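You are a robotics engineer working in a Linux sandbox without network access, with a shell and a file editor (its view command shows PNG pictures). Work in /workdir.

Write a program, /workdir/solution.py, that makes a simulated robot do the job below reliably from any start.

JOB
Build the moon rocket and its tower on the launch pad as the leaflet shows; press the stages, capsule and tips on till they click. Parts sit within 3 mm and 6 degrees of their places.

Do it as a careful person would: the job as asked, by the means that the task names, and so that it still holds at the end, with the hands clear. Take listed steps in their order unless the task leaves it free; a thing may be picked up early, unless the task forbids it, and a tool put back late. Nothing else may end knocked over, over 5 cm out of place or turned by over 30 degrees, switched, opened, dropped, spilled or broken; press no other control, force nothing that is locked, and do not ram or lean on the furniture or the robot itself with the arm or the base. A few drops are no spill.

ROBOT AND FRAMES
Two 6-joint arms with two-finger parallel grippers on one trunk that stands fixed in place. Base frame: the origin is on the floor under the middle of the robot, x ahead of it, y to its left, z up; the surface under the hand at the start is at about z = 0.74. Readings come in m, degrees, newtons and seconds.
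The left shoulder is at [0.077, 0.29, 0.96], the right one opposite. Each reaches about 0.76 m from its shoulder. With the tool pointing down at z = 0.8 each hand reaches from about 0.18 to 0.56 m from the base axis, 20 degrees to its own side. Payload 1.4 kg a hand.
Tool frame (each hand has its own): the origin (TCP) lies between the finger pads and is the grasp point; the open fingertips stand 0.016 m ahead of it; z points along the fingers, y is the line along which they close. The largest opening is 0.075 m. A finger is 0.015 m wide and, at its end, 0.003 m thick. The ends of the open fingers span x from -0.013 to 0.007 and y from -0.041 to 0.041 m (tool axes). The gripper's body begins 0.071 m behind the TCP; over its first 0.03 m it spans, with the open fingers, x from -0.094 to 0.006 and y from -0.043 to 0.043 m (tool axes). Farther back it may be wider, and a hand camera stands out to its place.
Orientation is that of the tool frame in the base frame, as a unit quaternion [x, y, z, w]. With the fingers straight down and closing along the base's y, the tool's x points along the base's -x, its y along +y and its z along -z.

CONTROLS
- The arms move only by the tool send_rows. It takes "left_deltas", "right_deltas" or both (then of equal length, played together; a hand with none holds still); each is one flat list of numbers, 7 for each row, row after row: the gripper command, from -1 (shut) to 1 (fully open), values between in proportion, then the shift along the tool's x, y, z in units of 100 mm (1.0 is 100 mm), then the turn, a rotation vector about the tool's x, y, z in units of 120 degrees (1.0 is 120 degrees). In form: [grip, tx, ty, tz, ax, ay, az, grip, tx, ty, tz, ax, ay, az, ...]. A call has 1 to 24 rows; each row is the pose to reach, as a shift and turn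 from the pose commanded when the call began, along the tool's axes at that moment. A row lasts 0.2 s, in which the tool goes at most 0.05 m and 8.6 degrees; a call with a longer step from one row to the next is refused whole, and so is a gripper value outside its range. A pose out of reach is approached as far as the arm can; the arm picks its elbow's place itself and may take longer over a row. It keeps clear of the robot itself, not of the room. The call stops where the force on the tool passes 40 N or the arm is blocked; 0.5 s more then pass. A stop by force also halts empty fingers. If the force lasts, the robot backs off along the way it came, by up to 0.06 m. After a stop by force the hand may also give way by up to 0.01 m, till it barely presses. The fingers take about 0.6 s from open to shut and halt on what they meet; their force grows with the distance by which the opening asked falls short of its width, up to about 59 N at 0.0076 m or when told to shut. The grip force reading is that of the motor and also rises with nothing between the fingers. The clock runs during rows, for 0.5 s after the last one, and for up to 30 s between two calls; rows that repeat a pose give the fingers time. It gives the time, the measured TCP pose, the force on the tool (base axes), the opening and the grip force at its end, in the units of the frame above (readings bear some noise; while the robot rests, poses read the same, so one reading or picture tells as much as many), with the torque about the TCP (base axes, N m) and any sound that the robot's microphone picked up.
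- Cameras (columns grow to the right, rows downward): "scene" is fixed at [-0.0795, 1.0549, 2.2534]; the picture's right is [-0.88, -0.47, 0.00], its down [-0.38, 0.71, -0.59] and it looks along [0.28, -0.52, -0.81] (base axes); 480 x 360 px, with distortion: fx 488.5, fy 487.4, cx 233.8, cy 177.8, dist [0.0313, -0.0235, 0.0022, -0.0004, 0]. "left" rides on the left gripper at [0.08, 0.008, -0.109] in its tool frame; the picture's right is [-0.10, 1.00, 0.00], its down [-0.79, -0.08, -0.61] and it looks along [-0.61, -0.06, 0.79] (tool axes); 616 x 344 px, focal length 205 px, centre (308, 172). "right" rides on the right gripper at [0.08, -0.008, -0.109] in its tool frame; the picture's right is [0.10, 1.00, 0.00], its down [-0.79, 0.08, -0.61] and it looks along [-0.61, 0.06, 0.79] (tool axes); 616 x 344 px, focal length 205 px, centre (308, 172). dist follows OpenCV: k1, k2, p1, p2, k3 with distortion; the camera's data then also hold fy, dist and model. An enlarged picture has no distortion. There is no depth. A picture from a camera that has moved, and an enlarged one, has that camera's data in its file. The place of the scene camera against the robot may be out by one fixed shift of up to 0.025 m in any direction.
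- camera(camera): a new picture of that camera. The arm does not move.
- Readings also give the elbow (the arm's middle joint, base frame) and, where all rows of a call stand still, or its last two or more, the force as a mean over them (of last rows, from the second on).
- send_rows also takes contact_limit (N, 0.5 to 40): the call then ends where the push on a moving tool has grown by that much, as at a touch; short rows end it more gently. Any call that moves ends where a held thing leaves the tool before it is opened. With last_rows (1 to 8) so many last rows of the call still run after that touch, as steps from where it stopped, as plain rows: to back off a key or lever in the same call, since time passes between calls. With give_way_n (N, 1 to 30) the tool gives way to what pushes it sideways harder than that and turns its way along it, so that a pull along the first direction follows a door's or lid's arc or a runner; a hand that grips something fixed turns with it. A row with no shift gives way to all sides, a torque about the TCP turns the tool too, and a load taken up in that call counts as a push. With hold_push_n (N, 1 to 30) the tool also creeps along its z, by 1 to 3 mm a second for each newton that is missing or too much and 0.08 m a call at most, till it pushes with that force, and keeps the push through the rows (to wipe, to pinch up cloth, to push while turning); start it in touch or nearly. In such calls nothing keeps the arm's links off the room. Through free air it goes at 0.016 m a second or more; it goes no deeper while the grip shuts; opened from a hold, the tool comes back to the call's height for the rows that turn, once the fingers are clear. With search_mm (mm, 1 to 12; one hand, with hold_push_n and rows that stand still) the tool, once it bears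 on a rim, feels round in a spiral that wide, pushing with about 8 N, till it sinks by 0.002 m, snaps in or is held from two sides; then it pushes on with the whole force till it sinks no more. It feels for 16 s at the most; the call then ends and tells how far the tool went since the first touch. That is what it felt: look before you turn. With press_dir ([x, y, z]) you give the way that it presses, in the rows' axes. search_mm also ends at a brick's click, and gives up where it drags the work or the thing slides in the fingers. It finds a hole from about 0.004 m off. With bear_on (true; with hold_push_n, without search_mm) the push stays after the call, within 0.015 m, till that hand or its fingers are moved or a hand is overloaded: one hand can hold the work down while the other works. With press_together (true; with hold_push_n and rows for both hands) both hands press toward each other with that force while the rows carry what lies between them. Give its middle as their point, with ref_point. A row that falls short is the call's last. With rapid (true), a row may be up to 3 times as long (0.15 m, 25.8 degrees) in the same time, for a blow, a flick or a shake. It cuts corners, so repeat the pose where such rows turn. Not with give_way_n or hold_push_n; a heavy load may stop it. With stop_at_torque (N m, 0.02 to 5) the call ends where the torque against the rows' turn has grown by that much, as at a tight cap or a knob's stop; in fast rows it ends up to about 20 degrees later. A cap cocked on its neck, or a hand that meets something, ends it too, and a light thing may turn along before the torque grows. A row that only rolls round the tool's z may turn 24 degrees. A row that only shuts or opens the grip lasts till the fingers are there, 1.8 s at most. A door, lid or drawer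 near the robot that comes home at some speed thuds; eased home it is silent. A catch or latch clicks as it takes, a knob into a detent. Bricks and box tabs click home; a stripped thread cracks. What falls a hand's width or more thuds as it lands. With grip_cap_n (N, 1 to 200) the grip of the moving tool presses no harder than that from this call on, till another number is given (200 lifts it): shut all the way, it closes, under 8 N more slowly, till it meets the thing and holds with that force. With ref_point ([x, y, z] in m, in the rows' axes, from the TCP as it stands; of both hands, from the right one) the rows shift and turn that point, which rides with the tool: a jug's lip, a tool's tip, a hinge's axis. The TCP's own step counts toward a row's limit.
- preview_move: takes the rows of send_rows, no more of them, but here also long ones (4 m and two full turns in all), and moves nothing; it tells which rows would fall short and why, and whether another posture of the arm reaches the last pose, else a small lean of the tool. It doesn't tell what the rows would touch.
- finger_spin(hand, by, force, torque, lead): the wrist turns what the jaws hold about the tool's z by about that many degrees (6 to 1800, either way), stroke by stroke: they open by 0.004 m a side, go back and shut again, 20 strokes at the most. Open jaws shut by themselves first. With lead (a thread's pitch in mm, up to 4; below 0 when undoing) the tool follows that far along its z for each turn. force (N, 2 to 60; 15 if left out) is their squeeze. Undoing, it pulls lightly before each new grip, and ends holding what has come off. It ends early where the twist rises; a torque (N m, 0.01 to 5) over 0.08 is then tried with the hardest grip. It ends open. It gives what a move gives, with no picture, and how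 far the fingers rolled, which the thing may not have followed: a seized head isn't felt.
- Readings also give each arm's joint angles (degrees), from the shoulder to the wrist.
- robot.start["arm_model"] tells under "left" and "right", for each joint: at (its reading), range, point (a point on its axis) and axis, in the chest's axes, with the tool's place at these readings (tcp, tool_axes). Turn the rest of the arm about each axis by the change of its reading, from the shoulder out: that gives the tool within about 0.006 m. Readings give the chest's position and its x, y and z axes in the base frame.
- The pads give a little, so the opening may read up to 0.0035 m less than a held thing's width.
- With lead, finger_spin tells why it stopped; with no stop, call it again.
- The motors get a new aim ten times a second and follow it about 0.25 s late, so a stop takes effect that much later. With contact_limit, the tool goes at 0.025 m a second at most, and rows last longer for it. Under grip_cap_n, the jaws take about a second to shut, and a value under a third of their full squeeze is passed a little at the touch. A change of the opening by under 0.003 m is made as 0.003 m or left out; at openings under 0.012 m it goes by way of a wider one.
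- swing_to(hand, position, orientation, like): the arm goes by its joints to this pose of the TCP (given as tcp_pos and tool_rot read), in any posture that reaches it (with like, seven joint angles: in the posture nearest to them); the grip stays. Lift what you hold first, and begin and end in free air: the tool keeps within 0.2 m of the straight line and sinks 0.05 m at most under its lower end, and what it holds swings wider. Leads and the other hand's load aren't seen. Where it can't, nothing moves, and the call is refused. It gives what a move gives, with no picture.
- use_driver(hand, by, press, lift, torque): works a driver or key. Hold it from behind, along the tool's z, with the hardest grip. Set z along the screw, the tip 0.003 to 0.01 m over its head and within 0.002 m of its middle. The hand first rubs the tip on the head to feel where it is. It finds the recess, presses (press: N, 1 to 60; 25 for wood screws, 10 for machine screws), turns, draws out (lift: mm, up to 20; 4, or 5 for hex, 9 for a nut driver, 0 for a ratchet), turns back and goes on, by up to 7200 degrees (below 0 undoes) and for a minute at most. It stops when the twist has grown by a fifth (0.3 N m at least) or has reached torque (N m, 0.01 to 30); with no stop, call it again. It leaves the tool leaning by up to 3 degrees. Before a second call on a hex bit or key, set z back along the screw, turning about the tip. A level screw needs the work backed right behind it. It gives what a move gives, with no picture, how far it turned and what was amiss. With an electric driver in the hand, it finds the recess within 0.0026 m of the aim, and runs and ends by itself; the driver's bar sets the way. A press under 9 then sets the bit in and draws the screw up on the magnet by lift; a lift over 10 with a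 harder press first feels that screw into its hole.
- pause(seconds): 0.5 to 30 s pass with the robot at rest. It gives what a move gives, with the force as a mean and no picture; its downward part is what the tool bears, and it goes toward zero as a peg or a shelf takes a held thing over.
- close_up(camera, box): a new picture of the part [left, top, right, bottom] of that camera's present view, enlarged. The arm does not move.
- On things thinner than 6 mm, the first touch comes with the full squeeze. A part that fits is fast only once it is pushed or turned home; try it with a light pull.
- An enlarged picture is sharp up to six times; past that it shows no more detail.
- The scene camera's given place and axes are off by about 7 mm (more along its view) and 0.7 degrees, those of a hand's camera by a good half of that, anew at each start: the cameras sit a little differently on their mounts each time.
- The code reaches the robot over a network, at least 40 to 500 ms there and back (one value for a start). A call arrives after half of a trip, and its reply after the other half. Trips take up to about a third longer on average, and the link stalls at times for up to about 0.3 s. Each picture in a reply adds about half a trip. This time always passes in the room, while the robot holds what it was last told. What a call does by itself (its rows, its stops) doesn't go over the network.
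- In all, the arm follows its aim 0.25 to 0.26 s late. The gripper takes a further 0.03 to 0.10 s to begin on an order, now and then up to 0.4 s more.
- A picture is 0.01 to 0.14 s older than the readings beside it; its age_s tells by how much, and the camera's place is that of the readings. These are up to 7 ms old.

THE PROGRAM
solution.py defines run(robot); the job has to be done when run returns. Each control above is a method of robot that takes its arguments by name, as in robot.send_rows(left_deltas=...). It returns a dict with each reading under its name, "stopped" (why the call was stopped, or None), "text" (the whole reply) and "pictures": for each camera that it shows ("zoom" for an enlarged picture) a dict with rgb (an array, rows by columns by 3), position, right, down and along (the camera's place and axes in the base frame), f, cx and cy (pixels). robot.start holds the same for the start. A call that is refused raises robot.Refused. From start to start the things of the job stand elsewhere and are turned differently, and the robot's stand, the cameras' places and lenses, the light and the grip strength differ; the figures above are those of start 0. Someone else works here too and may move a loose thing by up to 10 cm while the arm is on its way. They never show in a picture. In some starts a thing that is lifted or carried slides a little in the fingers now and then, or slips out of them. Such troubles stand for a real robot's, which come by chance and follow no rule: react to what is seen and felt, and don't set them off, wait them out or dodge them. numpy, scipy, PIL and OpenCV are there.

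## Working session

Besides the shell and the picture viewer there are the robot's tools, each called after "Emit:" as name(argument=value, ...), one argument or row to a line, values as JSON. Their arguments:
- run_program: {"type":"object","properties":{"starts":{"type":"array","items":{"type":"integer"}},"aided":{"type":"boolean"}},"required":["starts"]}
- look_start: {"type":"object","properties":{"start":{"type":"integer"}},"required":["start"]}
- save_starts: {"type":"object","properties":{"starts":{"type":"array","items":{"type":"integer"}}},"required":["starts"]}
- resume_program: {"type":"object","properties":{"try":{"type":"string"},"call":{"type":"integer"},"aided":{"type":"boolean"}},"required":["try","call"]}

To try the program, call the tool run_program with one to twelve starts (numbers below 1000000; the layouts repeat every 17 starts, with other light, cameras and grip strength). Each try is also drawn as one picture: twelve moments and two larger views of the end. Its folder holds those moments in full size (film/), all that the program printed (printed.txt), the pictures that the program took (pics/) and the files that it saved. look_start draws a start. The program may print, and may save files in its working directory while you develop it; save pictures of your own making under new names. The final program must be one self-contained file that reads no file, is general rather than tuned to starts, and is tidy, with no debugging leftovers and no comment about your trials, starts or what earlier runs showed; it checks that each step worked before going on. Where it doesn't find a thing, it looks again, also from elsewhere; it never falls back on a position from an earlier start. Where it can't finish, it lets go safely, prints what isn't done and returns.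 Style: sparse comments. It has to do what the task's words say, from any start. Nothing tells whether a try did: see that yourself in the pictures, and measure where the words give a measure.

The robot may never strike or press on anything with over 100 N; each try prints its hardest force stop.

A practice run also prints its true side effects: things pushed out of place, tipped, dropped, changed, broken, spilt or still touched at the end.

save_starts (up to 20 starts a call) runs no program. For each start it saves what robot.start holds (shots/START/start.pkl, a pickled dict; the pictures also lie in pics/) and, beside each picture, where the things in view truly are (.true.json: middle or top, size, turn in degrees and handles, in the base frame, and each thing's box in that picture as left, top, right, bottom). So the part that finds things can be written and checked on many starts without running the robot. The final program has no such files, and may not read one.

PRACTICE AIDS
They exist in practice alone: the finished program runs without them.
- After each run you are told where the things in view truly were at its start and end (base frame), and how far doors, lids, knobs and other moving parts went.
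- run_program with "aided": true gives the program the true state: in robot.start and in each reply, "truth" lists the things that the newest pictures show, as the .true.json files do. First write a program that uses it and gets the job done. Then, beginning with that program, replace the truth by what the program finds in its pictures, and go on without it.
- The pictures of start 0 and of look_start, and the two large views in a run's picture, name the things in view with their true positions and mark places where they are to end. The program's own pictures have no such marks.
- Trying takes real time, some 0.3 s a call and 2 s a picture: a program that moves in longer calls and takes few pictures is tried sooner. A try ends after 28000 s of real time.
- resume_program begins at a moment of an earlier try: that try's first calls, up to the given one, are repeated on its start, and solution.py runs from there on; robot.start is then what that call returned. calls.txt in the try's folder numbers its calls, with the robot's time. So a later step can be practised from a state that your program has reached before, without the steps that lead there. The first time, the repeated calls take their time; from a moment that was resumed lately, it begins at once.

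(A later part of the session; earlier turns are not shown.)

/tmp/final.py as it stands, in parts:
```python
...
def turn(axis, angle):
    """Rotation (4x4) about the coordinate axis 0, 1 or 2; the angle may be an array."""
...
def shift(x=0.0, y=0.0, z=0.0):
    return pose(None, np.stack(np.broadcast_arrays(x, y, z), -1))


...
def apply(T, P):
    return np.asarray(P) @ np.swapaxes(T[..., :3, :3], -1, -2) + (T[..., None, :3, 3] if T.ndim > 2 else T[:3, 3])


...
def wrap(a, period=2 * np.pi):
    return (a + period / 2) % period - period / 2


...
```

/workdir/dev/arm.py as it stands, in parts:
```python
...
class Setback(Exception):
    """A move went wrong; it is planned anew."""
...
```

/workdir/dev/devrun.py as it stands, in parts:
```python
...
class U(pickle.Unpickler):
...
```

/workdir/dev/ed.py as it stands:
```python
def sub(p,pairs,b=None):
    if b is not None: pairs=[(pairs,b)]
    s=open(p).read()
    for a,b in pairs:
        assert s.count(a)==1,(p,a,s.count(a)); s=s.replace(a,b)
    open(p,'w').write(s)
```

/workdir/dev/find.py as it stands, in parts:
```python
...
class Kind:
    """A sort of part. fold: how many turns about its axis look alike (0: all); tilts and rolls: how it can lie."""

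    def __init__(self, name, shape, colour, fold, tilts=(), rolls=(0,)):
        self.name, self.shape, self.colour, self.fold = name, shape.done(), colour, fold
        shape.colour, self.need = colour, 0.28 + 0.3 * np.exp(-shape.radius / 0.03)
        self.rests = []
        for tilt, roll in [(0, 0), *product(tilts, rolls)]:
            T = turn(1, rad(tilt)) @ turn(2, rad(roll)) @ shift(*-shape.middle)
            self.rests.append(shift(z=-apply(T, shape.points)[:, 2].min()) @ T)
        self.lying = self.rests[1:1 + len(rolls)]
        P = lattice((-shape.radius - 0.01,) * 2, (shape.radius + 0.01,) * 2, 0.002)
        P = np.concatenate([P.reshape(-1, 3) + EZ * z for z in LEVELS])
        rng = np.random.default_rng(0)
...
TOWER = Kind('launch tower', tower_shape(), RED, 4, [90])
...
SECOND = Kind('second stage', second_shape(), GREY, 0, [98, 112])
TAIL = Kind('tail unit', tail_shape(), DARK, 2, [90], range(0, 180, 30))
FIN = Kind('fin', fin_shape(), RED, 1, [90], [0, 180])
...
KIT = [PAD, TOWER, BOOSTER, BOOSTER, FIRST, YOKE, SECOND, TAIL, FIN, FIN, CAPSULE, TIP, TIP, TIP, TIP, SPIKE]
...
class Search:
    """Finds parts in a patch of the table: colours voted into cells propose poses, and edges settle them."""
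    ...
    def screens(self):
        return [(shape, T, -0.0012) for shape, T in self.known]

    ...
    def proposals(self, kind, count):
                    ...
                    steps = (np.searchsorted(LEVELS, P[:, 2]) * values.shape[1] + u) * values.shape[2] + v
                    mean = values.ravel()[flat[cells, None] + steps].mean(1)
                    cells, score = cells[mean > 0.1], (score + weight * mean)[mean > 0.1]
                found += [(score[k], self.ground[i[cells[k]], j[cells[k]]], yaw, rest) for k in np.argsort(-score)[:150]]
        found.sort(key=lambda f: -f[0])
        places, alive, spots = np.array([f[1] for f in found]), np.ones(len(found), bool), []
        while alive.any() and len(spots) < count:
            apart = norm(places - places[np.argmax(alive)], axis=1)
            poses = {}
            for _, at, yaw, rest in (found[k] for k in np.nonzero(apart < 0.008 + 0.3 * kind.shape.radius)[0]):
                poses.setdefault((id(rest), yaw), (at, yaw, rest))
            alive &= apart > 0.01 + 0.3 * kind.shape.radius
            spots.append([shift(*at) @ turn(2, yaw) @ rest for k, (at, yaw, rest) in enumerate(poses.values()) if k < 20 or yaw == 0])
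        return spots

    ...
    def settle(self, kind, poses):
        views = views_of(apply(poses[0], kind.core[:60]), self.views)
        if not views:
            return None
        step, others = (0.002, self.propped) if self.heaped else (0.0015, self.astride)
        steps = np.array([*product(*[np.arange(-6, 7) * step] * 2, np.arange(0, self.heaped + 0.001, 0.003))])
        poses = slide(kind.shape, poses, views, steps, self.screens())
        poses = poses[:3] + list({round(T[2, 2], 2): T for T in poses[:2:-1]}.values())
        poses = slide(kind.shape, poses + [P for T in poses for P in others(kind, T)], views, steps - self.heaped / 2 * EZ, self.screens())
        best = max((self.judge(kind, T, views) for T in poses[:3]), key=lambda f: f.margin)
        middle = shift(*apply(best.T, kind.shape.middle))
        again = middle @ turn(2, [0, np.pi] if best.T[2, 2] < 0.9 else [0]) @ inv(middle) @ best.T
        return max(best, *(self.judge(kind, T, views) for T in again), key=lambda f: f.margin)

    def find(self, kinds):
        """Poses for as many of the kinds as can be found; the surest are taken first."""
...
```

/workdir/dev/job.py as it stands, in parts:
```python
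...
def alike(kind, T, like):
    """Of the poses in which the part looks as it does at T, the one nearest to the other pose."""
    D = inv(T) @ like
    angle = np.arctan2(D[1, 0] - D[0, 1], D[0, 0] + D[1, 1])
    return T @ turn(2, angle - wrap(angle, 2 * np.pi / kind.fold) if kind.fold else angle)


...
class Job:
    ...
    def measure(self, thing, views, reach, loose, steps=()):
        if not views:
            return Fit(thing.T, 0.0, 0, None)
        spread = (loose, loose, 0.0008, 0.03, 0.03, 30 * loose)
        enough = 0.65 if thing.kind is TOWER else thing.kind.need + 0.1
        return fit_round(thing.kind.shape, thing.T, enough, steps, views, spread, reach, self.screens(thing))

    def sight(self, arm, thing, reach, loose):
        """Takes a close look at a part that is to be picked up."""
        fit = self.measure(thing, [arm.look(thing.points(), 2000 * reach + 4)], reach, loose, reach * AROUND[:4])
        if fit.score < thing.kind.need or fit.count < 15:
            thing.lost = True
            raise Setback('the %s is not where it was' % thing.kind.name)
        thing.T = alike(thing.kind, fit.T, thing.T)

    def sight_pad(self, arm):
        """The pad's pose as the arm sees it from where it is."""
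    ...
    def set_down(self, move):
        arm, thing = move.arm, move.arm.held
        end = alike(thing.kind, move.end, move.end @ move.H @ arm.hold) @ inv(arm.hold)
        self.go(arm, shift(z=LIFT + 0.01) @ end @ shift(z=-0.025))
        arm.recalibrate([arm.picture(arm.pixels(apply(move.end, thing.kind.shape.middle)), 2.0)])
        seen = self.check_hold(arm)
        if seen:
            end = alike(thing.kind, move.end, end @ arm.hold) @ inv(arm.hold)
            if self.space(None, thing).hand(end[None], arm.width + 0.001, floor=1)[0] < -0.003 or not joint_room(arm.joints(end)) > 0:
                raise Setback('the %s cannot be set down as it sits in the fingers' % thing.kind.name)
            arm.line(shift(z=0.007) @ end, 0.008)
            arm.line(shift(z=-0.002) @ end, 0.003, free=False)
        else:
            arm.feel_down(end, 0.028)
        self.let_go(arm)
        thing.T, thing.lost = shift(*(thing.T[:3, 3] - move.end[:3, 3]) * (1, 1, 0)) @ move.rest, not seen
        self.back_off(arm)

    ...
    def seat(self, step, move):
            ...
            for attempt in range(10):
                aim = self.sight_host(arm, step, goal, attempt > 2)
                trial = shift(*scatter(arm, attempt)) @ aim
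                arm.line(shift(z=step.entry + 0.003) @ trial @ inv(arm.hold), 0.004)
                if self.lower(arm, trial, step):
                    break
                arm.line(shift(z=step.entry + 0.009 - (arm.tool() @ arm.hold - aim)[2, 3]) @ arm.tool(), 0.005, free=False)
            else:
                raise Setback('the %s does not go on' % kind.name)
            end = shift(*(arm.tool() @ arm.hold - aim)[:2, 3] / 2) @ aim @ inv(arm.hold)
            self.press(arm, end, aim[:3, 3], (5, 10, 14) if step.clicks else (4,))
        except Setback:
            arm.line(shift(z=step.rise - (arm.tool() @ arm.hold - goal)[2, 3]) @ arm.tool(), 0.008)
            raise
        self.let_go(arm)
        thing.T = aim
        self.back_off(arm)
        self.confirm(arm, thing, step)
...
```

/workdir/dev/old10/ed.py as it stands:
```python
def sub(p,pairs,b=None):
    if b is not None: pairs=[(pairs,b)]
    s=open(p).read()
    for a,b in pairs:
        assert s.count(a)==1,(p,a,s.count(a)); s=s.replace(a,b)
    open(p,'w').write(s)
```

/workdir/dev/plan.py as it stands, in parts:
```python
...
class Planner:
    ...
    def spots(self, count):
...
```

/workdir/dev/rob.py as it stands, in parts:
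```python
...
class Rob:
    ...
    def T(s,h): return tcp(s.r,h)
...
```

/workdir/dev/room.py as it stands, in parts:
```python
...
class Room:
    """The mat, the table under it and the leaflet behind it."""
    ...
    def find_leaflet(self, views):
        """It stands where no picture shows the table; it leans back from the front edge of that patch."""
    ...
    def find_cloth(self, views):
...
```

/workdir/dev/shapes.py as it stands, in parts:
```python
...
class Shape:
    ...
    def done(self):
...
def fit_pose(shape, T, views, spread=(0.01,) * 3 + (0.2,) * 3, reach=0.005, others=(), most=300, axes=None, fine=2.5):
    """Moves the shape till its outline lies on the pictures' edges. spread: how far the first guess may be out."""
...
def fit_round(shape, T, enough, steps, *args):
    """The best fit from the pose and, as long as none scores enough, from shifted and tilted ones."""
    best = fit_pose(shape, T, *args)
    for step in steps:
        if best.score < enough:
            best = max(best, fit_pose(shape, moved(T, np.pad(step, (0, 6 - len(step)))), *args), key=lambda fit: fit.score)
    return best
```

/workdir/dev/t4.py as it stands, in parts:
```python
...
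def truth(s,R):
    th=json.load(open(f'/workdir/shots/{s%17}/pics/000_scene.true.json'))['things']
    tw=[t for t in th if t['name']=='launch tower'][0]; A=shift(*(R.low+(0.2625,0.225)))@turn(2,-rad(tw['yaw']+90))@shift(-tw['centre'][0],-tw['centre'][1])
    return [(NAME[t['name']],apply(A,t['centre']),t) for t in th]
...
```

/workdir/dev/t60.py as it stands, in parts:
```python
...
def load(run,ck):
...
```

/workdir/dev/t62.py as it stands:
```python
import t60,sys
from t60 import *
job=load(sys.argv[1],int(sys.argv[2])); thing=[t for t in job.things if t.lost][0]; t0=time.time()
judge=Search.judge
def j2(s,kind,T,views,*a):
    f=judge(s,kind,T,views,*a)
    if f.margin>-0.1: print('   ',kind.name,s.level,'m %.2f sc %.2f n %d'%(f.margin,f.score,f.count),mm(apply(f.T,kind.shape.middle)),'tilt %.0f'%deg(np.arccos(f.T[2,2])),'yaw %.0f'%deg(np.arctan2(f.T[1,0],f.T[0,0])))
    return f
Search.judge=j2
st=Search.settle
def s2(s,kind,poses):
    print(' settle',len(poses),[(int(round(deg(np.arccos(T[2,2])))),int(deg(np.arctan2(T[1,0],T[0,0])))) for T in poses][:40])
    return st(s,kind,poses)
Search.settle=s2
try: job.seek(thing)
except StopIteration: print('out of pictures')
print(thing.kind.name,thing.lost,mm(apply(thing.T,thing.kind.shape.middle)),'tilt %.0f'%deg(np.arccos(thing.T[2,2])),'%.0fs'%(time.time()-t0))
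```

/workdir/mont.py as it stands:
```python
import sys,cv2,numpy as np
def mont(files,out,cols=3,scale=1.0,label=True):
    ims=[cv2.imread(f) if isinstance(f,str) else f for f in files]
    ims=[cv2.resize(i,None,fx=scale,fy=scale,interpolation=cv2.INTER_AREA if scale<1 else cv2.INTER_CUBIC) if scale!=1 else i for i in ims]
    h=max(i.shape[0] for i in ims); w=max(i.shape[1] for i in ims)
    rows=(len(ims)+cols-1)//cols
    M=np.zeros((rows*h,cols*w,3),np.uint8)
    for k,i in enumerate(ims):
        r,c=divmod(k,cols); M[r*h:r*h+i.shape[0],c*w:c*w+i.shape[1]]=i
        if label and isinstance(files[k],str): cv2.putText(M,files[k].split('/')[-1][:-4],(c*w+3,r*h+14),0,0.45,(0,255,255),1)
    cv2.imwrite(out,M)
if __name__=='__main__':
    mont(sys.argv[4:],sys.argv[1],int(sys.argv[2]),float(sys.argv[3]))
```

```bash
cd /workdir/dev; grep -n "def tail_shape" -A16 parts.py; grep -n "def fit_pose" -A60 shapes.py vis.py | cut -c1-170 | head -120; ls ../runs/048_start10/ov | head -30
```

```text
27:def tail_shape():
28-    def whole(P):
29-        return (np.abs(P[:, 0]) > 2.3) | (P[:, 2] < 18)
30-    s = Shape().lathe([(22, 0), (22, 48)], keep=whole).circle(22, 8, OUTWARD).circle(19.9, 48, UPWARD, keep=whole)
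31-    for y in (-1, 1):
32-        for x in (-2.25, 2.25):
33-            s.line((x, y * 21.9, 18), (x, y * 21.9, 48), y * EY).line((x, y * 21.9, 48), (x, y * 19, 48), EZ, step=0.6)
34-        s.line((-2.25, y * 21.9, 18), (2.25, y * 21.9, 18), y * EY, step=1)
35-    return s
36-
37-
38-def fin_shape():
39-    s = Shape().prism([(-13.1, 0), (26, 0), (26, 22.7), (-1.6, 55), (-13.1, 55)], 0, -2, 2)
40-    s.lathe([(4, 18), (4, 35)], (0, -22), keep=lambda P: P[:, 1] < -18.6).box(-2, 2, -19, -13, 18, 35, False)
41-    for x in (-1, 1):
42-        for z, n in ((18, -EZ), (35, EZ)):
43-            s.line((2 * x, -18.5, z), (2 * x, -13.1, z), x * EX, n, step=1)
shapes.py:200:def fit_pose(shape, T, views, spread=(0.01,) * 3 + (0.2,) * 3, reach=0.005, others=(), most=300, axes=None, fine=2.5):
shapes.py-201-    """Moves the shape till its outline lies on the pictures' edges. spread: how far the first guess may be out."""
shapes.py-202-    T0, centre = T, shape.middle
shapes.py-203-    A = np.kron(np.eye(2), np.eye(3) if axes is None else axes)
shapes.py-204-    prior = A @ np.diag(np.asarray(spread, float) ** -2) @ A.T
shapes.py-205-    scale = [v.f / norm(apply(T, centre) - v.T[:3, 3]) for v in views]
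shapes.py-206-    steps = max(1, int(np.ceil(np.log(max(reach * max(scale) / fine, 1.01)) / np.log(1.7))))
shapes.py-207-    H, hit, count = prior, 0.0, 0.0
shapes.py-208-    for it in range(steps + 2):
shapes.py-209-        if it in (0, 2, steps):
shapes.py-210-            samples = [visible_outline(shape, T, v, others, most if it >= steps else most // 2) for v in views]
shapes.py-211-        J, offset, power, width, seen = [], [], [], [], []
shapes.py-212-        for v, (P, D), s in zip(views, samples, scale):
shapes.py-213-            if len(P) > 5:
shapes.py-214-                px = max(fine, reach * s / 1.7 ** it) if it < steps else fine
shapes.py-215-                uv, n, rows, w = edge_rows(shape, T, v, P, D)
shapes.py-216-                o, p = find_edges(v, uv, n, px)
shapes.py-217-                J.append(rows), offset.append(o), power.append(p), width.append(np.full(len(P), px)), seen.append(w)
shapes.py-218-        if not J:
shapes.py-219-            return Fit(T0, 0.0, 0, np.linalg.inv(prior))
shapes.py-220-        J, offset, power, width, seen = map(np.concatenate, (J, offset, power, width, seen))
shapes.py-221-        back = gap(T @ shift(*centre), T0 @ shift(*centre))
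shapes.py-222-        x = np.zeros(6)
shapes.py-223-        for narrow in (0.6, 0.4, 0.28, 0.22):
shapes.py-224-            sigma = width * narrow
shapes.py-225-            like = power * np.exp(-0.5 * ((offset - (J @ x)[:, None]) / sigma[:, None]) ** 2)
shapes.py-226-            total = like.sum(1)
shapes.py-227-            w = seen * total / (total + 0.15) / (sigma ** 2 + 0.5) / 6
shapes.py-228-            H = prior + (J.T * w) @ J
shapes.py-229-            x = np.linalg.solve(H, prior @ back + J.T @ (w * (like * offset).sum(1) / (total + 1e-9)))
shapes.py-230-        T = moved(T @ shift(*centre), x) @ shift(*-centre)
shapes.py-231-        hit = (power * np.exp(-0.5 * ((offset - (J @ x)[:, None]) / 0.8) ** 2)).max(1) @ seen
shapes.py-232-        count = seen.sum()
shapes.py-233-    return Fit(T, hit / max(count, 1), count, np.linalg.inv(H))
shapes.py-234-
shapes.py-235-
shapes.py-236-def fit_round(shape, T, enough, steps, *args):
shapes.py-237-    """The best fit from the pose and, as long as none scores enough, from shifted and tilted ones."""
shapes.py-238-    best = fit_pose(shape, T, *args)
shapes.py-239-    for step in steps:
shapes.py-240-        if best.score < enough:
shapes.py-241-            best = max(best, fit_pose(shape, moved(T, np.pad(step, (0, 6 - len(step)))), *args), key=lambda fit: fit.score)
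shapes.py-242-    return best
0080_measure_tailunit.jpg
0080_measure_tailunit.pkl
0083_measure_tailunit.jpg
0083_measure_tailunit.pkl
0090_check_hold_tailunit.jpg
0090_check_hold_tailunit.pkl
0116_measure_boostertip.jpg
0116_measure_boostertip.pkl
0116_measure_launchpad.jpg
0116_measure_launchpad.pkl
0116_measure_tailunit.jpg
0116_measure_tailunit.pkl
0116_measure_yoke.jpg
0116_measure_yoke.pkl
0120_measure_tailunit.jpg
0120_measure_tailunit.pkl
0141_measure_boostertip.jpg
0141_measure_boostertip.pkl
0141_measure_launchpad.jpg
0141_measure_launchpad.pkl
0141_measure_tailunit.jpg
0141_measure_tailunit.pkl
0141_measure_yoke.jpg
0141_measure_yoke.pkl
0147_measure_tailunit.jpg
0147_measure_tailunit.pkl
0150_measure_tailunit.jpg
0150_measure_tailunit.pkl
0157_check_hold_tailunit.jpg
0157_check_hold_tailunit.pkl
```

```bash
cd /workdir/runs/048_start10; python3 /workdir/mont.py /workdir/pics/a.png 2 1 ov/0080_measure_tailunit.jpg ov/0083_measure_tailunit.jpg ov/0147_measure_tailunit.jpg ov/0150_measure_tailunit.jpg ov/0157_check_hold_tailunit.jpg; grep -h "fit measure tail" ../043_*/trace.txt ../048_*/trace.txt | cut -c1-130 | head -70
```

```text
  79   fit measure tail unit sc 0.84 n 193 d [-0.3  0.1  0.3  0.2  0.4  0.2] sd [0.1 0.1 0.3] true [-13.   -1.1  -0.4] y88.0 t0
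  82   fit measure tail unit sc 0.88 n 205 d [ 0.7 -0.2  0.2  0.  -0.1 -0.1] sd [0.1 0.1 0.2] true [-13.7  -0.9  -0.5] y88.0 t0
  79   fit measure tail unit sc 0.92 n 140 d [ 0.1  0.  -0.1  0.1  0.1 -0.1] sd [0.4 0.6 0.4] true [ 1.9 -0.4  0.5] y32.0 t18
  82   fit measure tail unit sc 0.91 n 140 d [0.2 0.5 0.2 0.  0.  0. ] sd [0.5 0.6 0.3] true [ 1.7 -0.9  0.3] y32.0 t18
  81   fit measure tail unit sc 0.75 n 225 d [-0.  -0.2 -0.3 -0.1  0.2  0.2] sd [0.1 0.1 0.3] true [-5.2 -6.   0.3] y-4.0 t0
  84   fit measure tail unit sc 0.71 n 227 d [ 0.3  0.5 -0.1  0.1 -0.1  0. ] sd [0.1 0.1 0.2] true [-5.5 -6.5  0.3] y-4.0 t0
  81   fit measure tail unit sc 0.81 n 236 d [ 0.2 -0.3 -0.1 -0.3  0.1  0.1] sd [0.1 0.2 0.3] true [ 1.6  0.2 -0.1] y6.0 t0
  84   fit measure tail unit sc 0.79 n 235 d [ 0.1 -0.1 -0.1  0.1 -0.  -0.1] sd [0.1 0.1 0.2] true [ 1.5  0.3 -0. ] y6.0 t0
  80   fit measure tail unit sc 0.75 n 236 d [ 0.3  0.2 -0.4  0.1 -0.2  0.3] sd [0.3 0.2 0.2] true [ 1.3 -0.2  0.4] y59.0 t0
  83   fit measure tail unit sc 0.73 n 230 d [ 0.3 -0.1  0.5 -0.   0.   0.1] sd [0.2 0.1 0.2] true [ 1.1 -0.1 -0.1] y59.0 t0
  80   fit measure tail unit sc 0.72 n 234 d [-0.   0.6 -0.4  0.4  0.2 -0.2] sd [0.3 0.1 0.2] true [ 1.6 -0.7  0.3] y-92.0 t0
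  83   fit measure tail unit sc 0.72 n 228 d [-0.2 -0.5 -0.3  0.   0.1 -0.3] sd [0.2 0.1 0.1] true [ 1.8 -0.2  0.5] y-92.0 t0
  80   fit measure tail unit sc 0.87 n 145 d [ 0.   0.9  0.1 -0.9 -0.4 12.3] sd [0.4 0.3 0.3] true [-4.9 -4.  -0.6] y9.0 t16
  83   fit measure tail unit sc 0.90 n 140 d [ 0.4  0.2 -0.3 -0.3  0.   0.1] sd [0.5 0.6 0.2] true [-5.3 -4.2 -0.2] y9.0 t16
 116   fit measure tail unit sc 0.17 n 678 d [-0.3 -0.1 -0.1 -0.1  0.6  0.5] sd [0.1 0.1 0.2] true [ 22.3 -12.6 -23. ] y-129.0 t0
 120   fit measure tail unit sc 0.20 n 240 d [-1.6 -1.1 -0.1  0.7 -0.9  0.6] sd [0.1 0.3 0.4] true [  5.5 -46.7   0.1] y-129.0 t0
 141   fit measure tail unit sc 0.21 n 621 d [-0.1 -0.  -0.6  0.5 -0.7 -1.2] sd [0.2 0.2 0.2] true [  4.  -47.8   0.6] y-129.0 t0
 147   fit measure tail unit sc 0.64 n 237 d [ 0.7  0.7 -0.5  0.1 -0.1  1.6] sd [0.2 0.2 0.3] true [-1.1 -2.7  0.5] y-129.0 t0
 150   fit measure tail unit sc 0.62 n 232 d [-0.2  0.7  0.   0.1  0.1  1.4] sd [0.2 0.2 0.2] true [-0.9 -3.4  0.4] y-129.0 t0
 239   fit measure tail unit sc 0.65 n 244 d [ 0.3 -1.2 -0.4  0.1 -0.  -0.2] sd [0.2 0.2 0.3] true [-0.2 -1.6  0.4] y-84.0 t0
 242   fit measure tail unit sc 0.61 n 241 d [ 0.1  0.4  0.1 -0.  -0.1 -0.3] sd [0.2 0.2 0.2] true [-0.4 -2.   0.3] y-84.0 t0
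 333   fit measure tail unit sc 0.65 n 240 d [ 0.1 -0.6 -0.4  0.  -0.1  1. ] sd [0.3 0.1 0.3] true [-0.4 -1.3  0.4] y-35.0 t0
 336   fit measure tail unit sc 0.65 n 234 d [-0.1  0.  -0.   0.   0.2  1.9] sd [0.2 0.1 0.2] true [-0.2 -1.3  0.5] y-35.0 t0
 426   fit measure tail unit sc 0.63 n 237 d [ 0.3 -0.1 -0.4  0.1 -0.1 -3.9] sd [0.2 0.2 0.3] true [ 0.4 -2.5  0.4] y71.0 t0
 429   fit measure tail unit sc 0.61 n 235 d [ 0.2 -0.1 -0.   0.1  0.1  0.6] sd [0.2 0.2 0.2] true [ 0.2 -2.4  0.4] y71.0 t0
 518   fit measure tail unit sc 0.57 n 231 d [-0.2 -0.9 -0.6  0.1 -0.1 -0.5] sd [0.1 0.4 0.2] true [-0.  -1.6  0.6] y123.0 t0
 521   fit measure tail unit sc 0.57 n 225 d [-0.2 -0.5  0.2  0.  -0.1 -0.4] sd [0.1 0.3 0.1] true [ 0.2 -1.1  0.4] y123.0 t0
 608   fit measure tail unit sc 0.52 n 242 d [-0.5 -0.2 -0.6  0.2 -0.1  1.4] sd [0.2 0.1 0.3] true [-3.9 -0.6  0.6] y-125.0 t0
 611   fit measure tail unit sc 0.59 n 241 d [-0.8 -0.1  0.2  0.   0.1  2. ] sd [0.2 0.1 0.2] true [-3.1 -0.5  0.4] y-125.0 t0
 702   fit measure tail unit sc 0.65 n 226 d [-1.  -0.4 -0.1 -0.2 -0.1  0.1] sd [0.1 0.1 0.3] true [-3.4 -1.5  0.1] y-62.0 t0
 705   fit measure tail unit sc 0.61 n 227 d [ 0.5 -0.2  0.1  0.  -0.1  1.5] sd [0.1 0.1 0.2] true [-3.9 -1.4  0. ] y-62.0 t0
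 794   fit measure tail unit sc 0.50 n 234 d [ 0.1  0.3 -0.5  0.4 -0.1 -3.1] sd [0.2 0.1 0.3] true [-3.9 -2.2  0.5] y48.0 t0
 797   fit measure tail unit sc 0.57 n 235 d [-0.3 -0.   0.2 -0.2  0.   0.7] sd [0.2 0.1 0.2] true [-3.6 -2.2  0.3] y48.0 t0
 886   fit measure tail unit sc 0.63 n 218 d [ 0.3 -0.2 -0.2 -0.4 -0.3 -2.8] sd [0.1 0.2 0.3] true [-3.7 -1.5  0.2] y5.0 t0
 889   fit measure tail unit sc 0.56 n 217 d [-0.3  0.2  0.1  0.2  0.1  1.3] sd [0.1 0.2 0.2] true [-3.4 -1.7  0.1] y5.0 t0
 979   fit measure tail unit sc 0.54 n 226 d [-0.5  0.1 -0.3  0.2  0.1  0.6] sd [0.1 0.1 0.3] true [-3.2 -1.6  0.3] y30.0 t0
 982   fit measure tail unit sc 0.49 n 229 d [ 0.3  0.1  0.1  0.  -0.2  0.7] sd [0.1 0.1 0.3] true [-3.5 -1.7  0.2] y30.0 t0
1072   fit measure tail unit sc 0.64 n 227 d [-0.7  0.1  0.2 -0.1 -0.2  0.5] sd [0.1 0.1 0.3] true [-3.8 -2.  -0.2] y29.0 t0
1075   fit measure tail unit sc 0.64 n 229 d [ 0.2 -0.2 -0.3 -0.1  0.   0.6] sd [0.1 0.1 0.2] true [-4.  -1.8  0.1] y29.0 t0
1169   fit measure tail unit sc 0.65 n 196 d [-1.1 -0.2  0.1 -0.5  0.3  1.5] sd [0.1 0.1 0.3] true [-2.6 -1.2 -0.1] y-39.0 t0
1172   fit measure tail unit sc 0.73 n 144 d [ 0.2  0.2 -0.  -0.2 -0.4  0.4] sd [0.3 0.2 0.3] true [-2.8 -1.4 -0.1] y-39.0 t0
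1265   fit measure tail unit sc 0.48 n 244 d [ 0.  -1.8 -0.6 -0.1 -0.1 -0.3] sd [0.1 0.3 0.3] true [-3.2 -0.7  0.6] y-39.0 t0
1268   fit measure tail unit sc 0.44 n 241 d [ 0.2  0.6  0.3  0.   0.  -0.6] sd [0.1 0.3 0.2] true [-3.4 -1.3  0.3] y-39.0 t0
1357   fit measure tail unit sc 0.62 n 249 d [ 0.   0.5 -0.5  0.  -0.2  1. ] sd [0.3 0.2 0.2] true [-4.1 -3.   0.5] y121.0 t0
1360   fit measure tail unit sc 0.56 n 218 d [-0.5 -0.6  0.   0.2  0.3 -0.6] sd [0.2 0.2 0.2] true [-3.7 -2.4  0.4] y121.0 t0
1448   fit measure tail unit sc 0.56 n 240 d [-0.7 -1.2 -0.4  0.  -0.2 -1.8] sd [0.3 0.1 0.3] true [-3.3 -1.1  0.4] y143.0 t0
1451   fit measure tail unit sc 0.55 n 236 d [-0.2  0.2  0.   0.1  0.  -0.5] sd [0.2 0.1 0.2] true [-3.2 -1.3  0.3] y143.0 t0
1539   fit measure tail unit sc 0.68 n 195 d [-1.1  1.5  0.1  0.2  0.1  1.3] sd [0.1 0.1 0.3] true [-2.6 -1.9 -0.1] y77.0 t0
1542   fit measure tail unit sc 0.75 n 140 d [ 0.3 -0.8 -0.1  0.2  0.1  1.5] sd [0.5 0.5 0.3] true [-2.9 -1.2 -0. ] y77.0 t0
1635   fit measure tail unit sc 0.64 n 228 d [-0.1  1.2 -0.3 -0.   0.  -1.8] sd [0.1 0.3 0.2] true [-3.1 -1.8  0.3] y72.0 t0
1638   fit measure tail unit sc 0.64 n 222 d [ 0.2  0.2  0.2  0.1 -0.1 -0.9] sd [0.1 0.2 0.1] true [-3.3 -2.1  0.1] y72.0 t0
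1729   fit measure tail unit sc 0.66 n 246 d [ 0.8  1.  -0.2  0.3 -0.2 -0.1] sd [0.1 0.2 0.2] true [ 0.4 -1.7  0.2] y-42.0 t0
1732   fit measure tail unit sc 0.69 n 244 d [ 0.1 -0.2 -0.  -0.1  0.   2.5] sd [0.1 0.2 0.1] true [ 0.4 -1.6  0.2] y-42.0 t0
  79   fit measure tail unit sc 0.82 n 181 d [ 0.5 -0.1  0.1 -0.1 -0.3  0.1] sd [0.1 0.1 0.3] true [1.5 0.1 0.4] y-13.0 t14
  82   fit measure tail unit sc 0.81 n 197 d [-0.   0.2  0.   0.2 -0.2  0.1] sd [0.1 0.1 0.2] true [ 1.6 -0.   0.4] y-13.0 t14
 115   fit measure tail unit sc 0.12 n 452 d [ 1.3  0.5 -0.2  0.5 -0.8  0.4] sd [0.2 0.2 0.3] true [ 25.3  -1.2 -23.4] y120.0 t0
 119   fit measure tail unit sc 0.75 n 246 d [ 0.4 -0.2 -0.3  0.1 -0.1  0.6] sd [0.3 0.1 0.2] true [2.  0.4 0.3] y120.0 t0
 122   fit measure tail unit sc 0.75 n 242 d [-0.2 -0.1  0.1 -0.   0.   0.1] sd [0.2 0.1 0.2] true [2.2 0.5 0.2] y120.0 t0
  79   fit measure tail unit sc 0.81 n 236 d [ 0.1 -0.7 -0.4 -0.3 -0.  -0. ] sd [0.1 0.2 0.3] true [ 9.6 -0.5  0.4] y-124.0 t0
  82   fit measure tail unit sc 0.76 n 235 d [ 0.3 -0.  -0.2  0.1 -0.   0.1] sd [0.1 0.1 0.2] true [ 9.3 -0.5  0.6] y-124.0 t0
 113   fit measure tail unit sc 0.14 n 600 d [-0.  -0.5  0.   0.  -0.8 -0.8] sd [0.2 0.2 0.2] true [ 26.1 -16.9 -23.1] y27.0 t0
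 117   fit measure tail unit sc 0.73 n 243 d [  0.1  -0.7  -0.1   0.   -0.2 -12.5] sd [0.2 0.1 0.3] true [ 9.  -1.   0.1] y27.0 t0
 120   fit measure tail unit sc 0.80 n 239 d [-0.6 -0.4  0.1 -0.   0.3 -0.1] sd [0.2 0.1 0.2] true [ 9.6 -0.7 -0. ] y27.0 t0
  80   fit measure tail unit sc 0.64 n 237 d [ 0.5  0.  -0.6  0.1 -0.2  0.5] sd [0.3 0.2 0.3] true [1.1 0.  0.6] y59.0 t0
  83   fit measure tail unit sc 0.62 n 230 d [ 0.1  0.2  0.2  0.   0.2 -0.2] sd [0.2 0.2 0.2] true [ 1.  -0.2  0.4] y59.0 t0
 107   fit measure tail unit sc 0.64 n 229 d [-0.4  0.3 -0.3  0.2 -0.1  0.5] sd [0.1 0.1 0.3] true [ 1.8 -0.3  0.3] y0.0 t0
 110   fit measure tail unit sc 0.66 n 231 d [ 0.5 -0.   0.1 -0.  -0.1  0. ] sd [0.1 0.1 0.2] true [ 1.3 -0.2  0.2] y0.0 t0
  80   fit measure tail unit sc 0.68 n 236 d [ 0.2  0.7 -0.4  0.4  0.2 -0.2] sd [0.3 0.1 0.3] true [ 1.4 -0.8  0.3] y-92.0 t0
  83   fit measure tail unit sc 0.69 n 230 d [-0.3 -0.5  0.1 -0.1  0.2 -0.1] sd [0.3 0.1 0.2] true [ 1.7 -0.3  0.2] y-92.0 t0
 114   fit measure tail unit sc 0.17 n 709 d [ 0.1  1.5  0.6  1.1 -2.1 -1.6] sd [0.2 0.2 0.2] true [ 19.6  21.2 -23.8] y169.0 t0
```

View /workdir/pics/a.png

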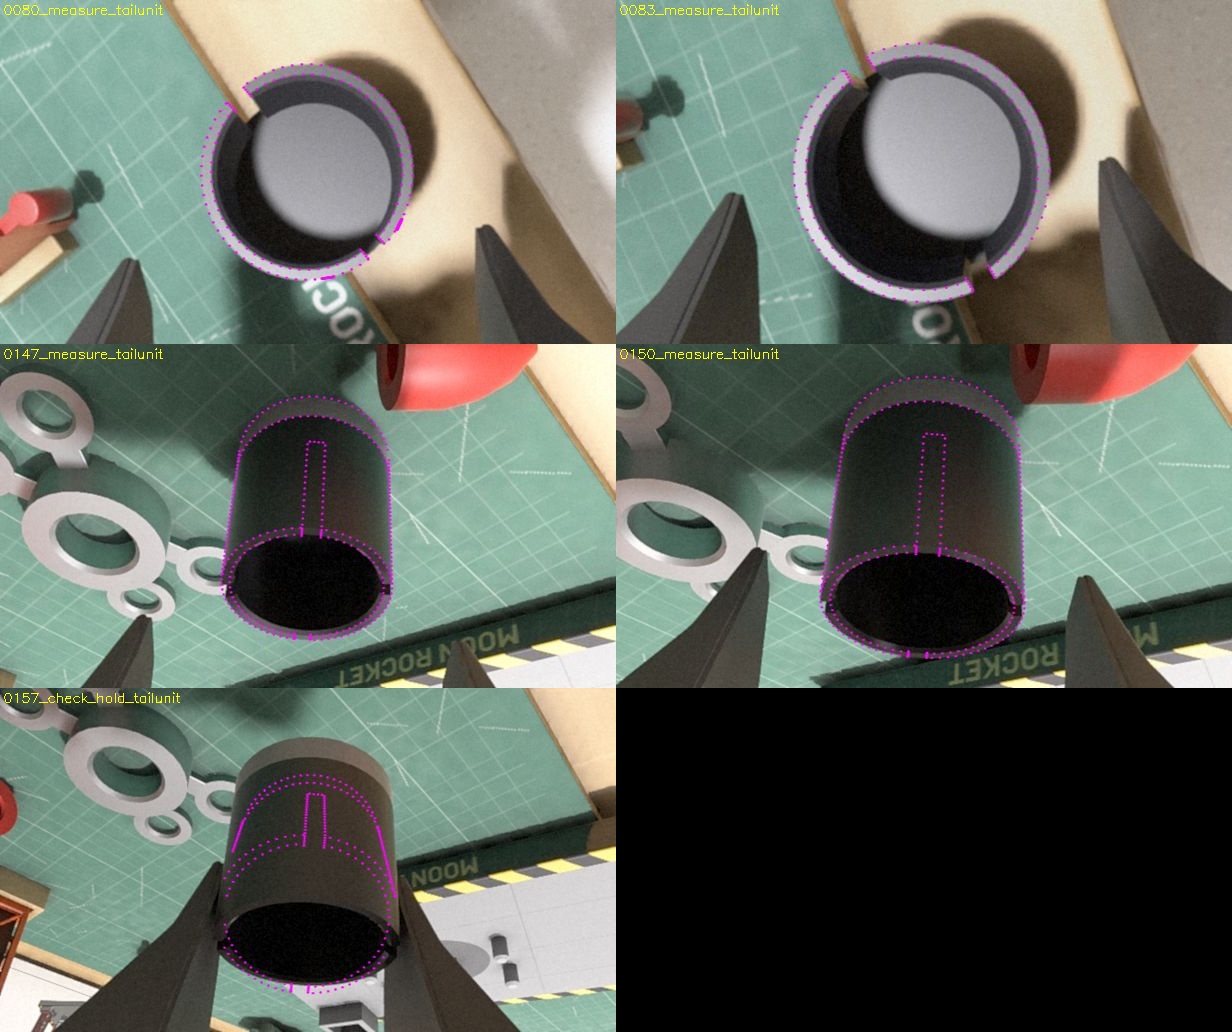

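```bash
cd /workdir/dev; grep -n "pkl" devrun.py | cut -c1-220; ls ../runs/04[3-8]*/ov/*measure_tailunit.pkl | wc -l; ls ../runs/*/ov/*measure_tailunit.pkl | wc -l; ls /tmp/rm*.pkl | wc -l; cat t4.py | head -40
```

```text
72:            with open('ov/%04d_%s_%s.pkl'%(SPY.n,who,name.replace(' ','')),'wb') as f: P(f).dump((shape,T,vs,a,k))
75:        with open('ck/%d.pkl'%SPY.n,'wb') as f: P(f).dump(job)
65
69
17
from tools import *
from find import *
import json,glob
NAME={'launch pad':PAD,'tail unit':TAIL,'tail fin':FIN,'short booster pair':BOOSTER,'booster yoke':YOKE,'launch tower':TOWER,'first stage':FIRST,'red booster tip':TIP,'second stage':SECOND,'crew capsule':CAPSULE,'nose spike':SPIKE}
def truth(s,R):
    th=json.load(open(f'/workdir/shots/{s%17}/pics/000_scene.true.json'))['things']
    tw=[t for t in th if t['name']=='launch tower'][0]; A=shift(*(R.low+(0.2625,0.225)))@turn(2,-rad(tw['yaw']+90))@shift(-tw['centre'][0],-tw['centre'][1])
    return [(NAME[t['name']],apply(A,t['centre']),t) for t in th]
if __name__=='__main__':
  for s in map(int,sys.argv[1:]):
    vs,R,cals,eyes=pickle.load(open(f'/tmp/rm{s}.pkl','rb')); R.leaflet=[]; R.find_leaflet(vs); tr=truth(s,R); t0=time.time()
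    S=Search(R,vs,R.table[0],R.high+(0.1,0.14)); print(s,'%.1f'%(time.time()-t0))
    for k in KIT:
        t0=time.time(); fits=S.find(k); txt=''
        for f,p in fits:
            m=apply(f.T,k.shape.middle); d=min(norm(m-c) for kk,c,t in tr if kk is k)
            txt+=' | %s%.2f %.2f p%.1f t%3d'%('*' if d<0.012 else ' ',f.score,f.colour,p,deg(np.arccos(f.T[2,2])))
        print('%-13s'%k.name,txt,'%.1fs'%(time.time()-t0))
        if fits: S.known.append((k.shape,fits[0][0].T))
```

```bash
cd /workdir/dev; cat > t63.py <<'E'
import devrun,sys,glob
from devrun import *
for f in sorted(glob.glob('../runs/*/ov/*measure_tailunit.pkl')):
    try: shape,T,vs,a,k=U(open(f,'rb')).load()
    except Exception as e: print(f,e); continue
    if len(vs)>1: continue
    best=fit_pose(shape,T,vs,*a,**k)
    if best.score<0.4: continue
    if '048_start10' in f and int(f.split('/')[-1][:4])>450: continue
    fits=[fit_pose(shape,best.T@turn(2,rad(y)),vs,*a,**k) for y in range(0,180,15)]
    print(f[8:].replace('ov/','')[:16],' '.join('%2d'%(100*x.score) for x in fits),' | ',' '.join('%3d'%(x.count*(x.score-0.3)) for x in fits))
E
python3 t63.py
```

```text
Traceback (most recent call last):
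  File "/workdir/dev/t63.py", line 7, in <module>
    best=fit_pose(shape,T,vs,*a,**k)
  File "/workdir/dev/shapes.py", line 210, in fit_pose
    samples = [visible_outline(shape, T, v, others, most if it >= steps else most // 2) for v in views]
               ~~~~~~~~~~~~~~~^^^^^^^^^^^^^^^^^^^^^^^^^^^^^^^^^^^^^^^^^^^^^^^^^^^^^^^^^
  File "/workdir/dev/shapes.py", line 144, in visible_outline
    P, D = shape.outline(apply(inv(T), eye))
           ~~~~~~~~~~~~~^^^^^^^^^^^^^^^^^^^^
  File "/workdir/dev/shapes.py", line 115, in outline
    facing = np.where(E[:, 12], one * two < 0, np.maximum(one, two) > 0.03)
                      ~^^^^^^^
IndexError: index 12 is out of bounds for axis 1 with size 12
```

```bash
cd /workdir/dev; sed -i "s#runs/\*/ov#runs/04[3-8]*/ov#; s#best=fit_pose(shape,T#shape=TAIL.shape; best=fit_pose(shape,T#" t63.py; python3 t63.py
```

```text
048_start10/0080 86 77 73 74 74 75 73 75 73 73 75 77  |   82  68  63  63  64  66  63  65  63  62  65  69
048_start10/0083 90 79 75 76 76 76 75 76 76 75 75 78  |   84  69  63  65  65  65  64  65  64  63  64  68
048_start10/0147 64 64 64 65 62 67 73 73 68 64 64 63  |   81  81  83  86  81  93  97  97  94  83  82  81
048_start10/0150 61 62 61 62 62 67 71 66 60 62 63 62  |   74  76  75  77  79  91  90  88  74  78  78  75
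048_start10/0239 64 64 68 66 66 68 77 77 64 64 64 64  |   84  85  96  82  90  93 114 114  81  82  81  83
048_start10/0242 61 61 64 65 65 60 75 65 62 61 60 60  |   75  76  76  78  86  73 107  83  74  72  71  72
048_start10/0333 62 64 63 64 63 67 73 74 67 66 63 62  |   78  82  79  82  81  91 108 109  84  90  81  77
048_start10/0336 64 64 64 64 63 64 74 70 69 67 64 64  |   81  80  80  80  80  82 109  89  86  92  84  81
048_start10/0426 62 62 61 61 65 68 71 71 66 62 62 61  |   77  77  77  77  80  94 101 101  89  78  76  74
048_start10/0429 61 60 61 64 65 64 64 62 61 61 60 62  |   73  73  76  85  79  76  83  79  74  74  72  74
048_start12/0079 82 71 70 70 71 70 70 70 70 70 68 72  |   94  75  70  69  71  70  69  70  70  69  70  76
048_start12/0082 80 68 65 67 67 67 68 69 67 65 66 68  |  100  75  71  72  71  71  73  75  75  71  73  75
048_start12/0119 75 67 66 65 63 60 61 61 60 60 60 65  |  110  94  81  79  84  75  75  75  73  72  73  86
048_start12/0122 75 67 65 66 63 61 61 60 62 62 61 65  |  110  92  78  80  81  76  76  71  74  74  74  84
048_start13/0079 80 74 70 72 69 66 66 67 66 66 66 71  |  119 105  89  93  93  87  86  88  85  84  86  97
048_start13/0082 75 70 66 68 64 61 61 63 63 62 60 66  |  107  96  79  84  82  73  74  78  76  74  71  86
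048_start13/0117 73 64 60 61 60 61 62 61 61 64 65 68  |  105  84  73  74  73  75  78  76  77  76  78  94
048_start13/0120 80 69 66 65 65 65 66 65 70 70 72 70  |  119  93  85  82  84  83  87  86  90  88  92  98
048_start15/0080 64 56 52 53 54 59 56 57 54 53 53 57  |   81  63  55  56  60  73  59  68  61  56  55  65
048_start15/0083 61 54 53 52 52 56 55 56 52 52 51 56  |   73  57  54  52  54  65  55  65  54  53  50  60
048_start15/0107 63 56 55 56 53 52 52 53 51 52 52 55  |   77  61  54  55  54  50  50  52  49  50  52  59
048_start15/0110 66 59 57 56 56 53 53 53 53 54 54 57  |   83  68  59  57  61  54  54  52  54  55  56  63
048_start16/0080 67 57 54 54 53 58 58 60 56 53 53 59  |   88  64  57  58  58  72  64  75  64  57  56  69
048_start16/0083 68 59 56 55 58 61 60 62 54 55 56 61  |   88  69  63  61  68  68  67  79  58  61  61  73
048_start16/0118 70 61 57 55 56 56 57 57 60 62 62 64  |   99  76  67  61  63  64  67  69  75  72  79  84
048_start16/0121 76 66 61 61 61 62 62 62 65 67 67 67  |  111  87  75  73  75  76  77  78  88  83  92  90
048_start2/0079_ 59 59 59 59 61 62 63 63 63 71 71 58  |   68  70  71  71  77  72  75  80  81  98  98  67
048_start2/0082_ 59 60 61 61 60 64 65 63 59 73 64 61  |   68  72  75  75  75  75  77  81  70 104  82  73
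048_start2/0117_ 73 66 65 66 64 60 59 59 59 60 60 64  |  106  89  79  82  85  75  71  71  70  72  73  84
048_start2/0120_ 76 69 68 68 63 62 63 62 63 63 62 67  |  112  95  85  85  81  78  78  76  77  77  76  89
```

```bash
cd /workdir/dev; cat > e70.py <<'E'
from ed import sub
sub('find.py', [
('''    """A sort of part. fold: how many turns about its axis look alike (0: all); tilts and rolls: how it can lie."""

    def __init__(self, name, shape, colour, fold, tilts=(), rolls=(0,)):
        self.name, self.shape, self.colour, self.fold = name, shape.done(), colour, fold
''','''    """A sort of part. fold: how many turns about its axis look alike (0: all); twists: those that nearly do;
    tilts and rolls: how it can lie."""

    def __init__(self, name, shape, colour, fold, tilts=(), rolls=(0,), twists=()):
        self.name, self.shape, self.colour, self.fold, self.twists = name, shape.done(), colour, fold, turn(2, rad(twists))
'''),
("DARK, 2, [90], range(0, 180, 30))", "DARK, 2, [90], range(0, 180, 30), range(10, 180, 10))"),
('''            poses = {}
            for _, at, yaw, rest in (found[k] for k in np.nonzero(apart < 0.008 + 0.3 * kind.shape.radius)[0]):
                poses.setdefault((id(rest), yaw), (at, yaw, rest))
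            alive &= apart > 0.01 + 0.3 * kind.shape.radius
            spots.append([shift(*at) @ turn(2, yaw) @ rest for k, (at, yaw, rest) in enumerate(poses.values()) if k < 20 or yaw == 0])
''','''            poses = {}
            for _, at, yaw, rest in (found[k] for k in np.nonzero(apart < 0.008 + 0.3 * kind.shape.radius)[0]):
                poses.setdefault((id(rest), yaw), (at, yaw, rest))
            alive &= apart > 0.01 + 0.3 * kind.shape.radius
            spots.append([shift(*at) @ turn(2, yaw) @ rest for k, (at, yaw, rest) in enumerate(poses.values()) if k < 20 or yaw == 0])
'''),
('''        return max(best, *(self.judge(kind, T, views) for T in again), key=lambda f: f.margin)
''','''        again = [*again, *(best.T @ kind.twists if best.margin > -0.03 else ())]
        return max(best, *(self.judge(kind, T, views) for T in again), key=lambda f: f.margin)
'''),
])
sub('job.py', [
('''        return fit_round(thing.kind.shape, thing.T, enough, steps, views, spread, reach, self.screens(thing))
''','''        fit = fit_round(thing.kind.shape, thing.T, enough, steps, views, spread, reach, self.screens(thing))
        twisted = [fit_pose(thing.kind.shape, T, views, spread, 0.002, self.screens(thing)) for T in fit.T @ thing.kind.twists]
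        return max([fit, *twisted], key=lambda other: other.score + 0.025 * (other is fit))
'''),
('''        thing.T = alike(thing.kind, fit.T, thing.T)

''','''        planned, thing.T = thing.T, alike(thing.kind, fit.T, thing.T)
        if norm(gap(planned, thing.T)[3:]) > rad(20):
            raise Setback('the %s is turned otherwise than it seemed' % thing.kind.name)

'''),
('''                raise Setback('the %s does not go on' % kind.name)
''','''                thing.lost = True
                raise Setback('the %s does not go on' % kind.name)
'''),
('''@ move.rest, not seen
''','''@ move.rest, thing.lost or not seen
'''),
])
E
python3 e70.py; python3 -c "
from find import *
print(TAIL.twists.shape, FIN.twists.shape)"; python3 t62.py 048_start10 120 | grep -v settle | tail -22;  python3 t62.py 048_start10 94 | grep -v settle | tail -5; ls t*.py; grep -l "rm{" t*.py
```

```text
(17, 4, 4) (0, 4, 4)
    tail unit None m 0.18 sc 0.56 n 163 [358.3 -58.7 770.8] tilt 1 yaw -1
    tail unit None m 0.04 sc 0.42 n 108 [355.3 -72.4 770. ] tilt 90 yaw 79
    tail unit None m 0.02 sc 0.40 n 130 [353.1 -71.5 770.8] tilt 90 yaw 48
    tail unit None m 0.19 sc 0.57 n 163 [358.1 -59.1 770.4] tilt 1 yaw 1
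    tail unit None m 0.20 sc 0.58 n 165 [358.  -59.4 770.2] tilt 1 yaw 6
    tail unit None m 0.17 sc 0.55 n 166 [358.  -59.3 770.2] tilt 0 yaw 18
    tail unit None m 0.20 sc 0.58 n 167 [358.1 -58.9 770.5] tilt 1 yaw 38
    tail unit None m 0.25 sc 0.63 n 168 [358.1 -59.  770.5] tilt 1 yaw 50
    tail unit None m 0.26 sc 0.64 n 168 [358.  -59.1 770.4] tilt 0 yaw 51
    tail unit None m 0.23 sc 0.61 n 169 [358.1 -59.2 770.3] tilt 1 yaw 62
    tail unit None m 0.24 sc 0.62 n 169 [358.1 -59.1 770.4] tilt 0 yaw 63
    tail unit None m 0.22 sc 0.60 n 168 [358.3 -58.8 770.7] tilt 1 yaw 79
    tail unit None m 0.19 sc 0.57 n 167 [358.3 -58.8 770.8] tilt 1 yaw 90
    tail unit None m 0.17 sc 0.55 n 167 [358.3 -59.  770.6] tilt 1 yaw 99
    tail unit None m 0.18 sc 0.56 n 165 [358.1 -59.2 770.3] tilt 1 yaw 108
    tail unit None m 0.18 sc 0.56 n 163 [358.1 -59.2 770.3] tilt 0 yaw 119
    tail unit None m 0.19 sc 0.57 n 162 [358.1 -59.2 770.3] tilt 1 yaw 130
    tail unit None m 0.18 sc 0.56 n 161 [357.8 -59.5 770. ] tilt 0 yaw 141
    tail unit None m 0.18 sc 0.57 n 160 [358.1 -59.2 770.3] tilt 1 yaw 145
    tail unit None m 0.19 sc 0.57 n 161 [358.  -59.3 770.2] tilt 0 yaw 160
    tail unit None m 0.18 sc 0.57 n 162 [358.1 -59.1 770.3] tilt 1 yaw 167
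tail unit False [358.  -59.1 772. ] tilt 0 3s
    tail unit None m 0.10 sc 0.48 n 497 [355.3 -11.7 772.4] tilt 1 yaw -84
    tail unit None m 0.11 sc 0.49 n 497 [355.3 -11.7 772.4] tilt 0 yaw -75
    tail unit None m 0.10 sc 0.48 n 496 [355.3 -11.7 772.5] tilt 0 yaw -71
    tail unit None m 0.11 sc 0.49 n 496 [355.3 -11.6 772.4] tilt 0 yaw -57
tail unit False [355.2 -11.6 772. ] tilt 0 12s
t1.py
t10.py
t11.py
t12.py
t13.py
t14.py
t15.py
t16.py
t17.py
t18.py
t19.py
t2.py
t20.py
t21.py
t22.py
t23.py
t24.py
t25.py
t26.py
t27.py
t28.py
t29.py
t3.py
t30.py
t31.py
t32.py
t33.py
t34.py
t35.py
t36.py
t37.py
t38.py
t4.py
t40.py
t41.py
t42.py
t43.py
t44.py
t5.py
t50.py
t51.py
t52.py
t53.py
t54.py
t55.py
t56.py
t57.py
t58.py
t59.py
t6.py
t60.py
t61.py
t62.py
t63.py
t7.py
t8.py
t9.py
tools.py
t3.py
t4.py
t5.py
t7.py
```

```bash
cd /workdir/dev; cat > t64.py <<'E'
import sys,time,pickle
from t4 import *
for s in map(int,sys.argv[1:]):
    vs,R0,cals,eyes=pickle.load(open(f'/tmp/rm{s}.pkl','rb')); R=Room(R0.low); R.find_leaflet(vs)
    try: R.find_cloth(vs)
    except Exception as e: print('cloth',e)
    tr=truth(s,R); t0=time.time()
    found=Search(R,vs,-np.ones(2),np.ones(2)).find(KIT); txt=''
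    for k,f in found:
        m=apply(f.T,k.shape.middle); d,t=min(((norm(m-c),t) for kk,c,t in tr if kk is k),key=lambda x:x[0])
        if d>0.014 or f.margin<0.12 or k is TAIL: txt+=' | %s d%.0f m%.2f t%d'%(k.name,d*1000,f.margin,deg(np.arccos(f.T[2,2])))
        if k is TAIL:
            tw=[t for kk,c,t in tr if kk is TOWER][0]
            txt+=' yawerr %.0f'%deg(wrap(np.arctan2(f.T[1,0],f.T[0,0])-rad(t['yaw'])+rad(tw['yaw']+90),np.pi))
    print(s,len(found),'%.0fs'%(time.time()-t0),txt,flush=True)
E
(python3 t64.py 0 1 2 3 4 5 6 7 8 > /tmp/o1.txt 2>&1 &) ; python3 t64.py 9 10 11 12 13 14 15 16 > /tmp/o2.txt 2>&1; sleep 25; cat /tmp/o1.txt /tmp/o2.txt
```

```text
0 16 16s  | tail unit d5 m0.26 t0 yawerr 0
1 16 11s  | tail unit d2 m0.21 t0 yawerr 0
2 16 18s  | tail unit d3 m0.26 t0 yawerr 0
3 16 11s  | tail unit d3 m0.25 t0 yawerr 0
4 16 11s  | tail unit d0 m0.31 t0 yawerr 0
5 16 15s  | tail unit d2 m0.30 t0 yawerr -1
6 16 15s  | tail unit d3 m0.31 t17 yawerr -0
7 16 14s  | tail unit d3 m0.21 t0 yawerr -0
8 16 11s  | tail unit d2 m0.33 t0 yawerr -0
9 16 13s  | tail unit d3 m0.21 t0 yawerr 0
10 16 12s  | tail unit d3 m0.23 t15 yawerr -0
11 16 16s  | tail unit d2 m0.25 t0 yawerr 0
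12 16 14s  | tail unit d2 m0.29 t12 yawerr 0
13 16 12s  | tail unit d3 m0.35 t0 yawerr 0
14 16 15s  | tail unit d2 m0.31 t0 yawerr 0
15 16 15s  | tail unit d2 m0.27 t0 yawerr -0
16 16 13s  | tail unit d2 m0.30 t0 yawerr 1
```

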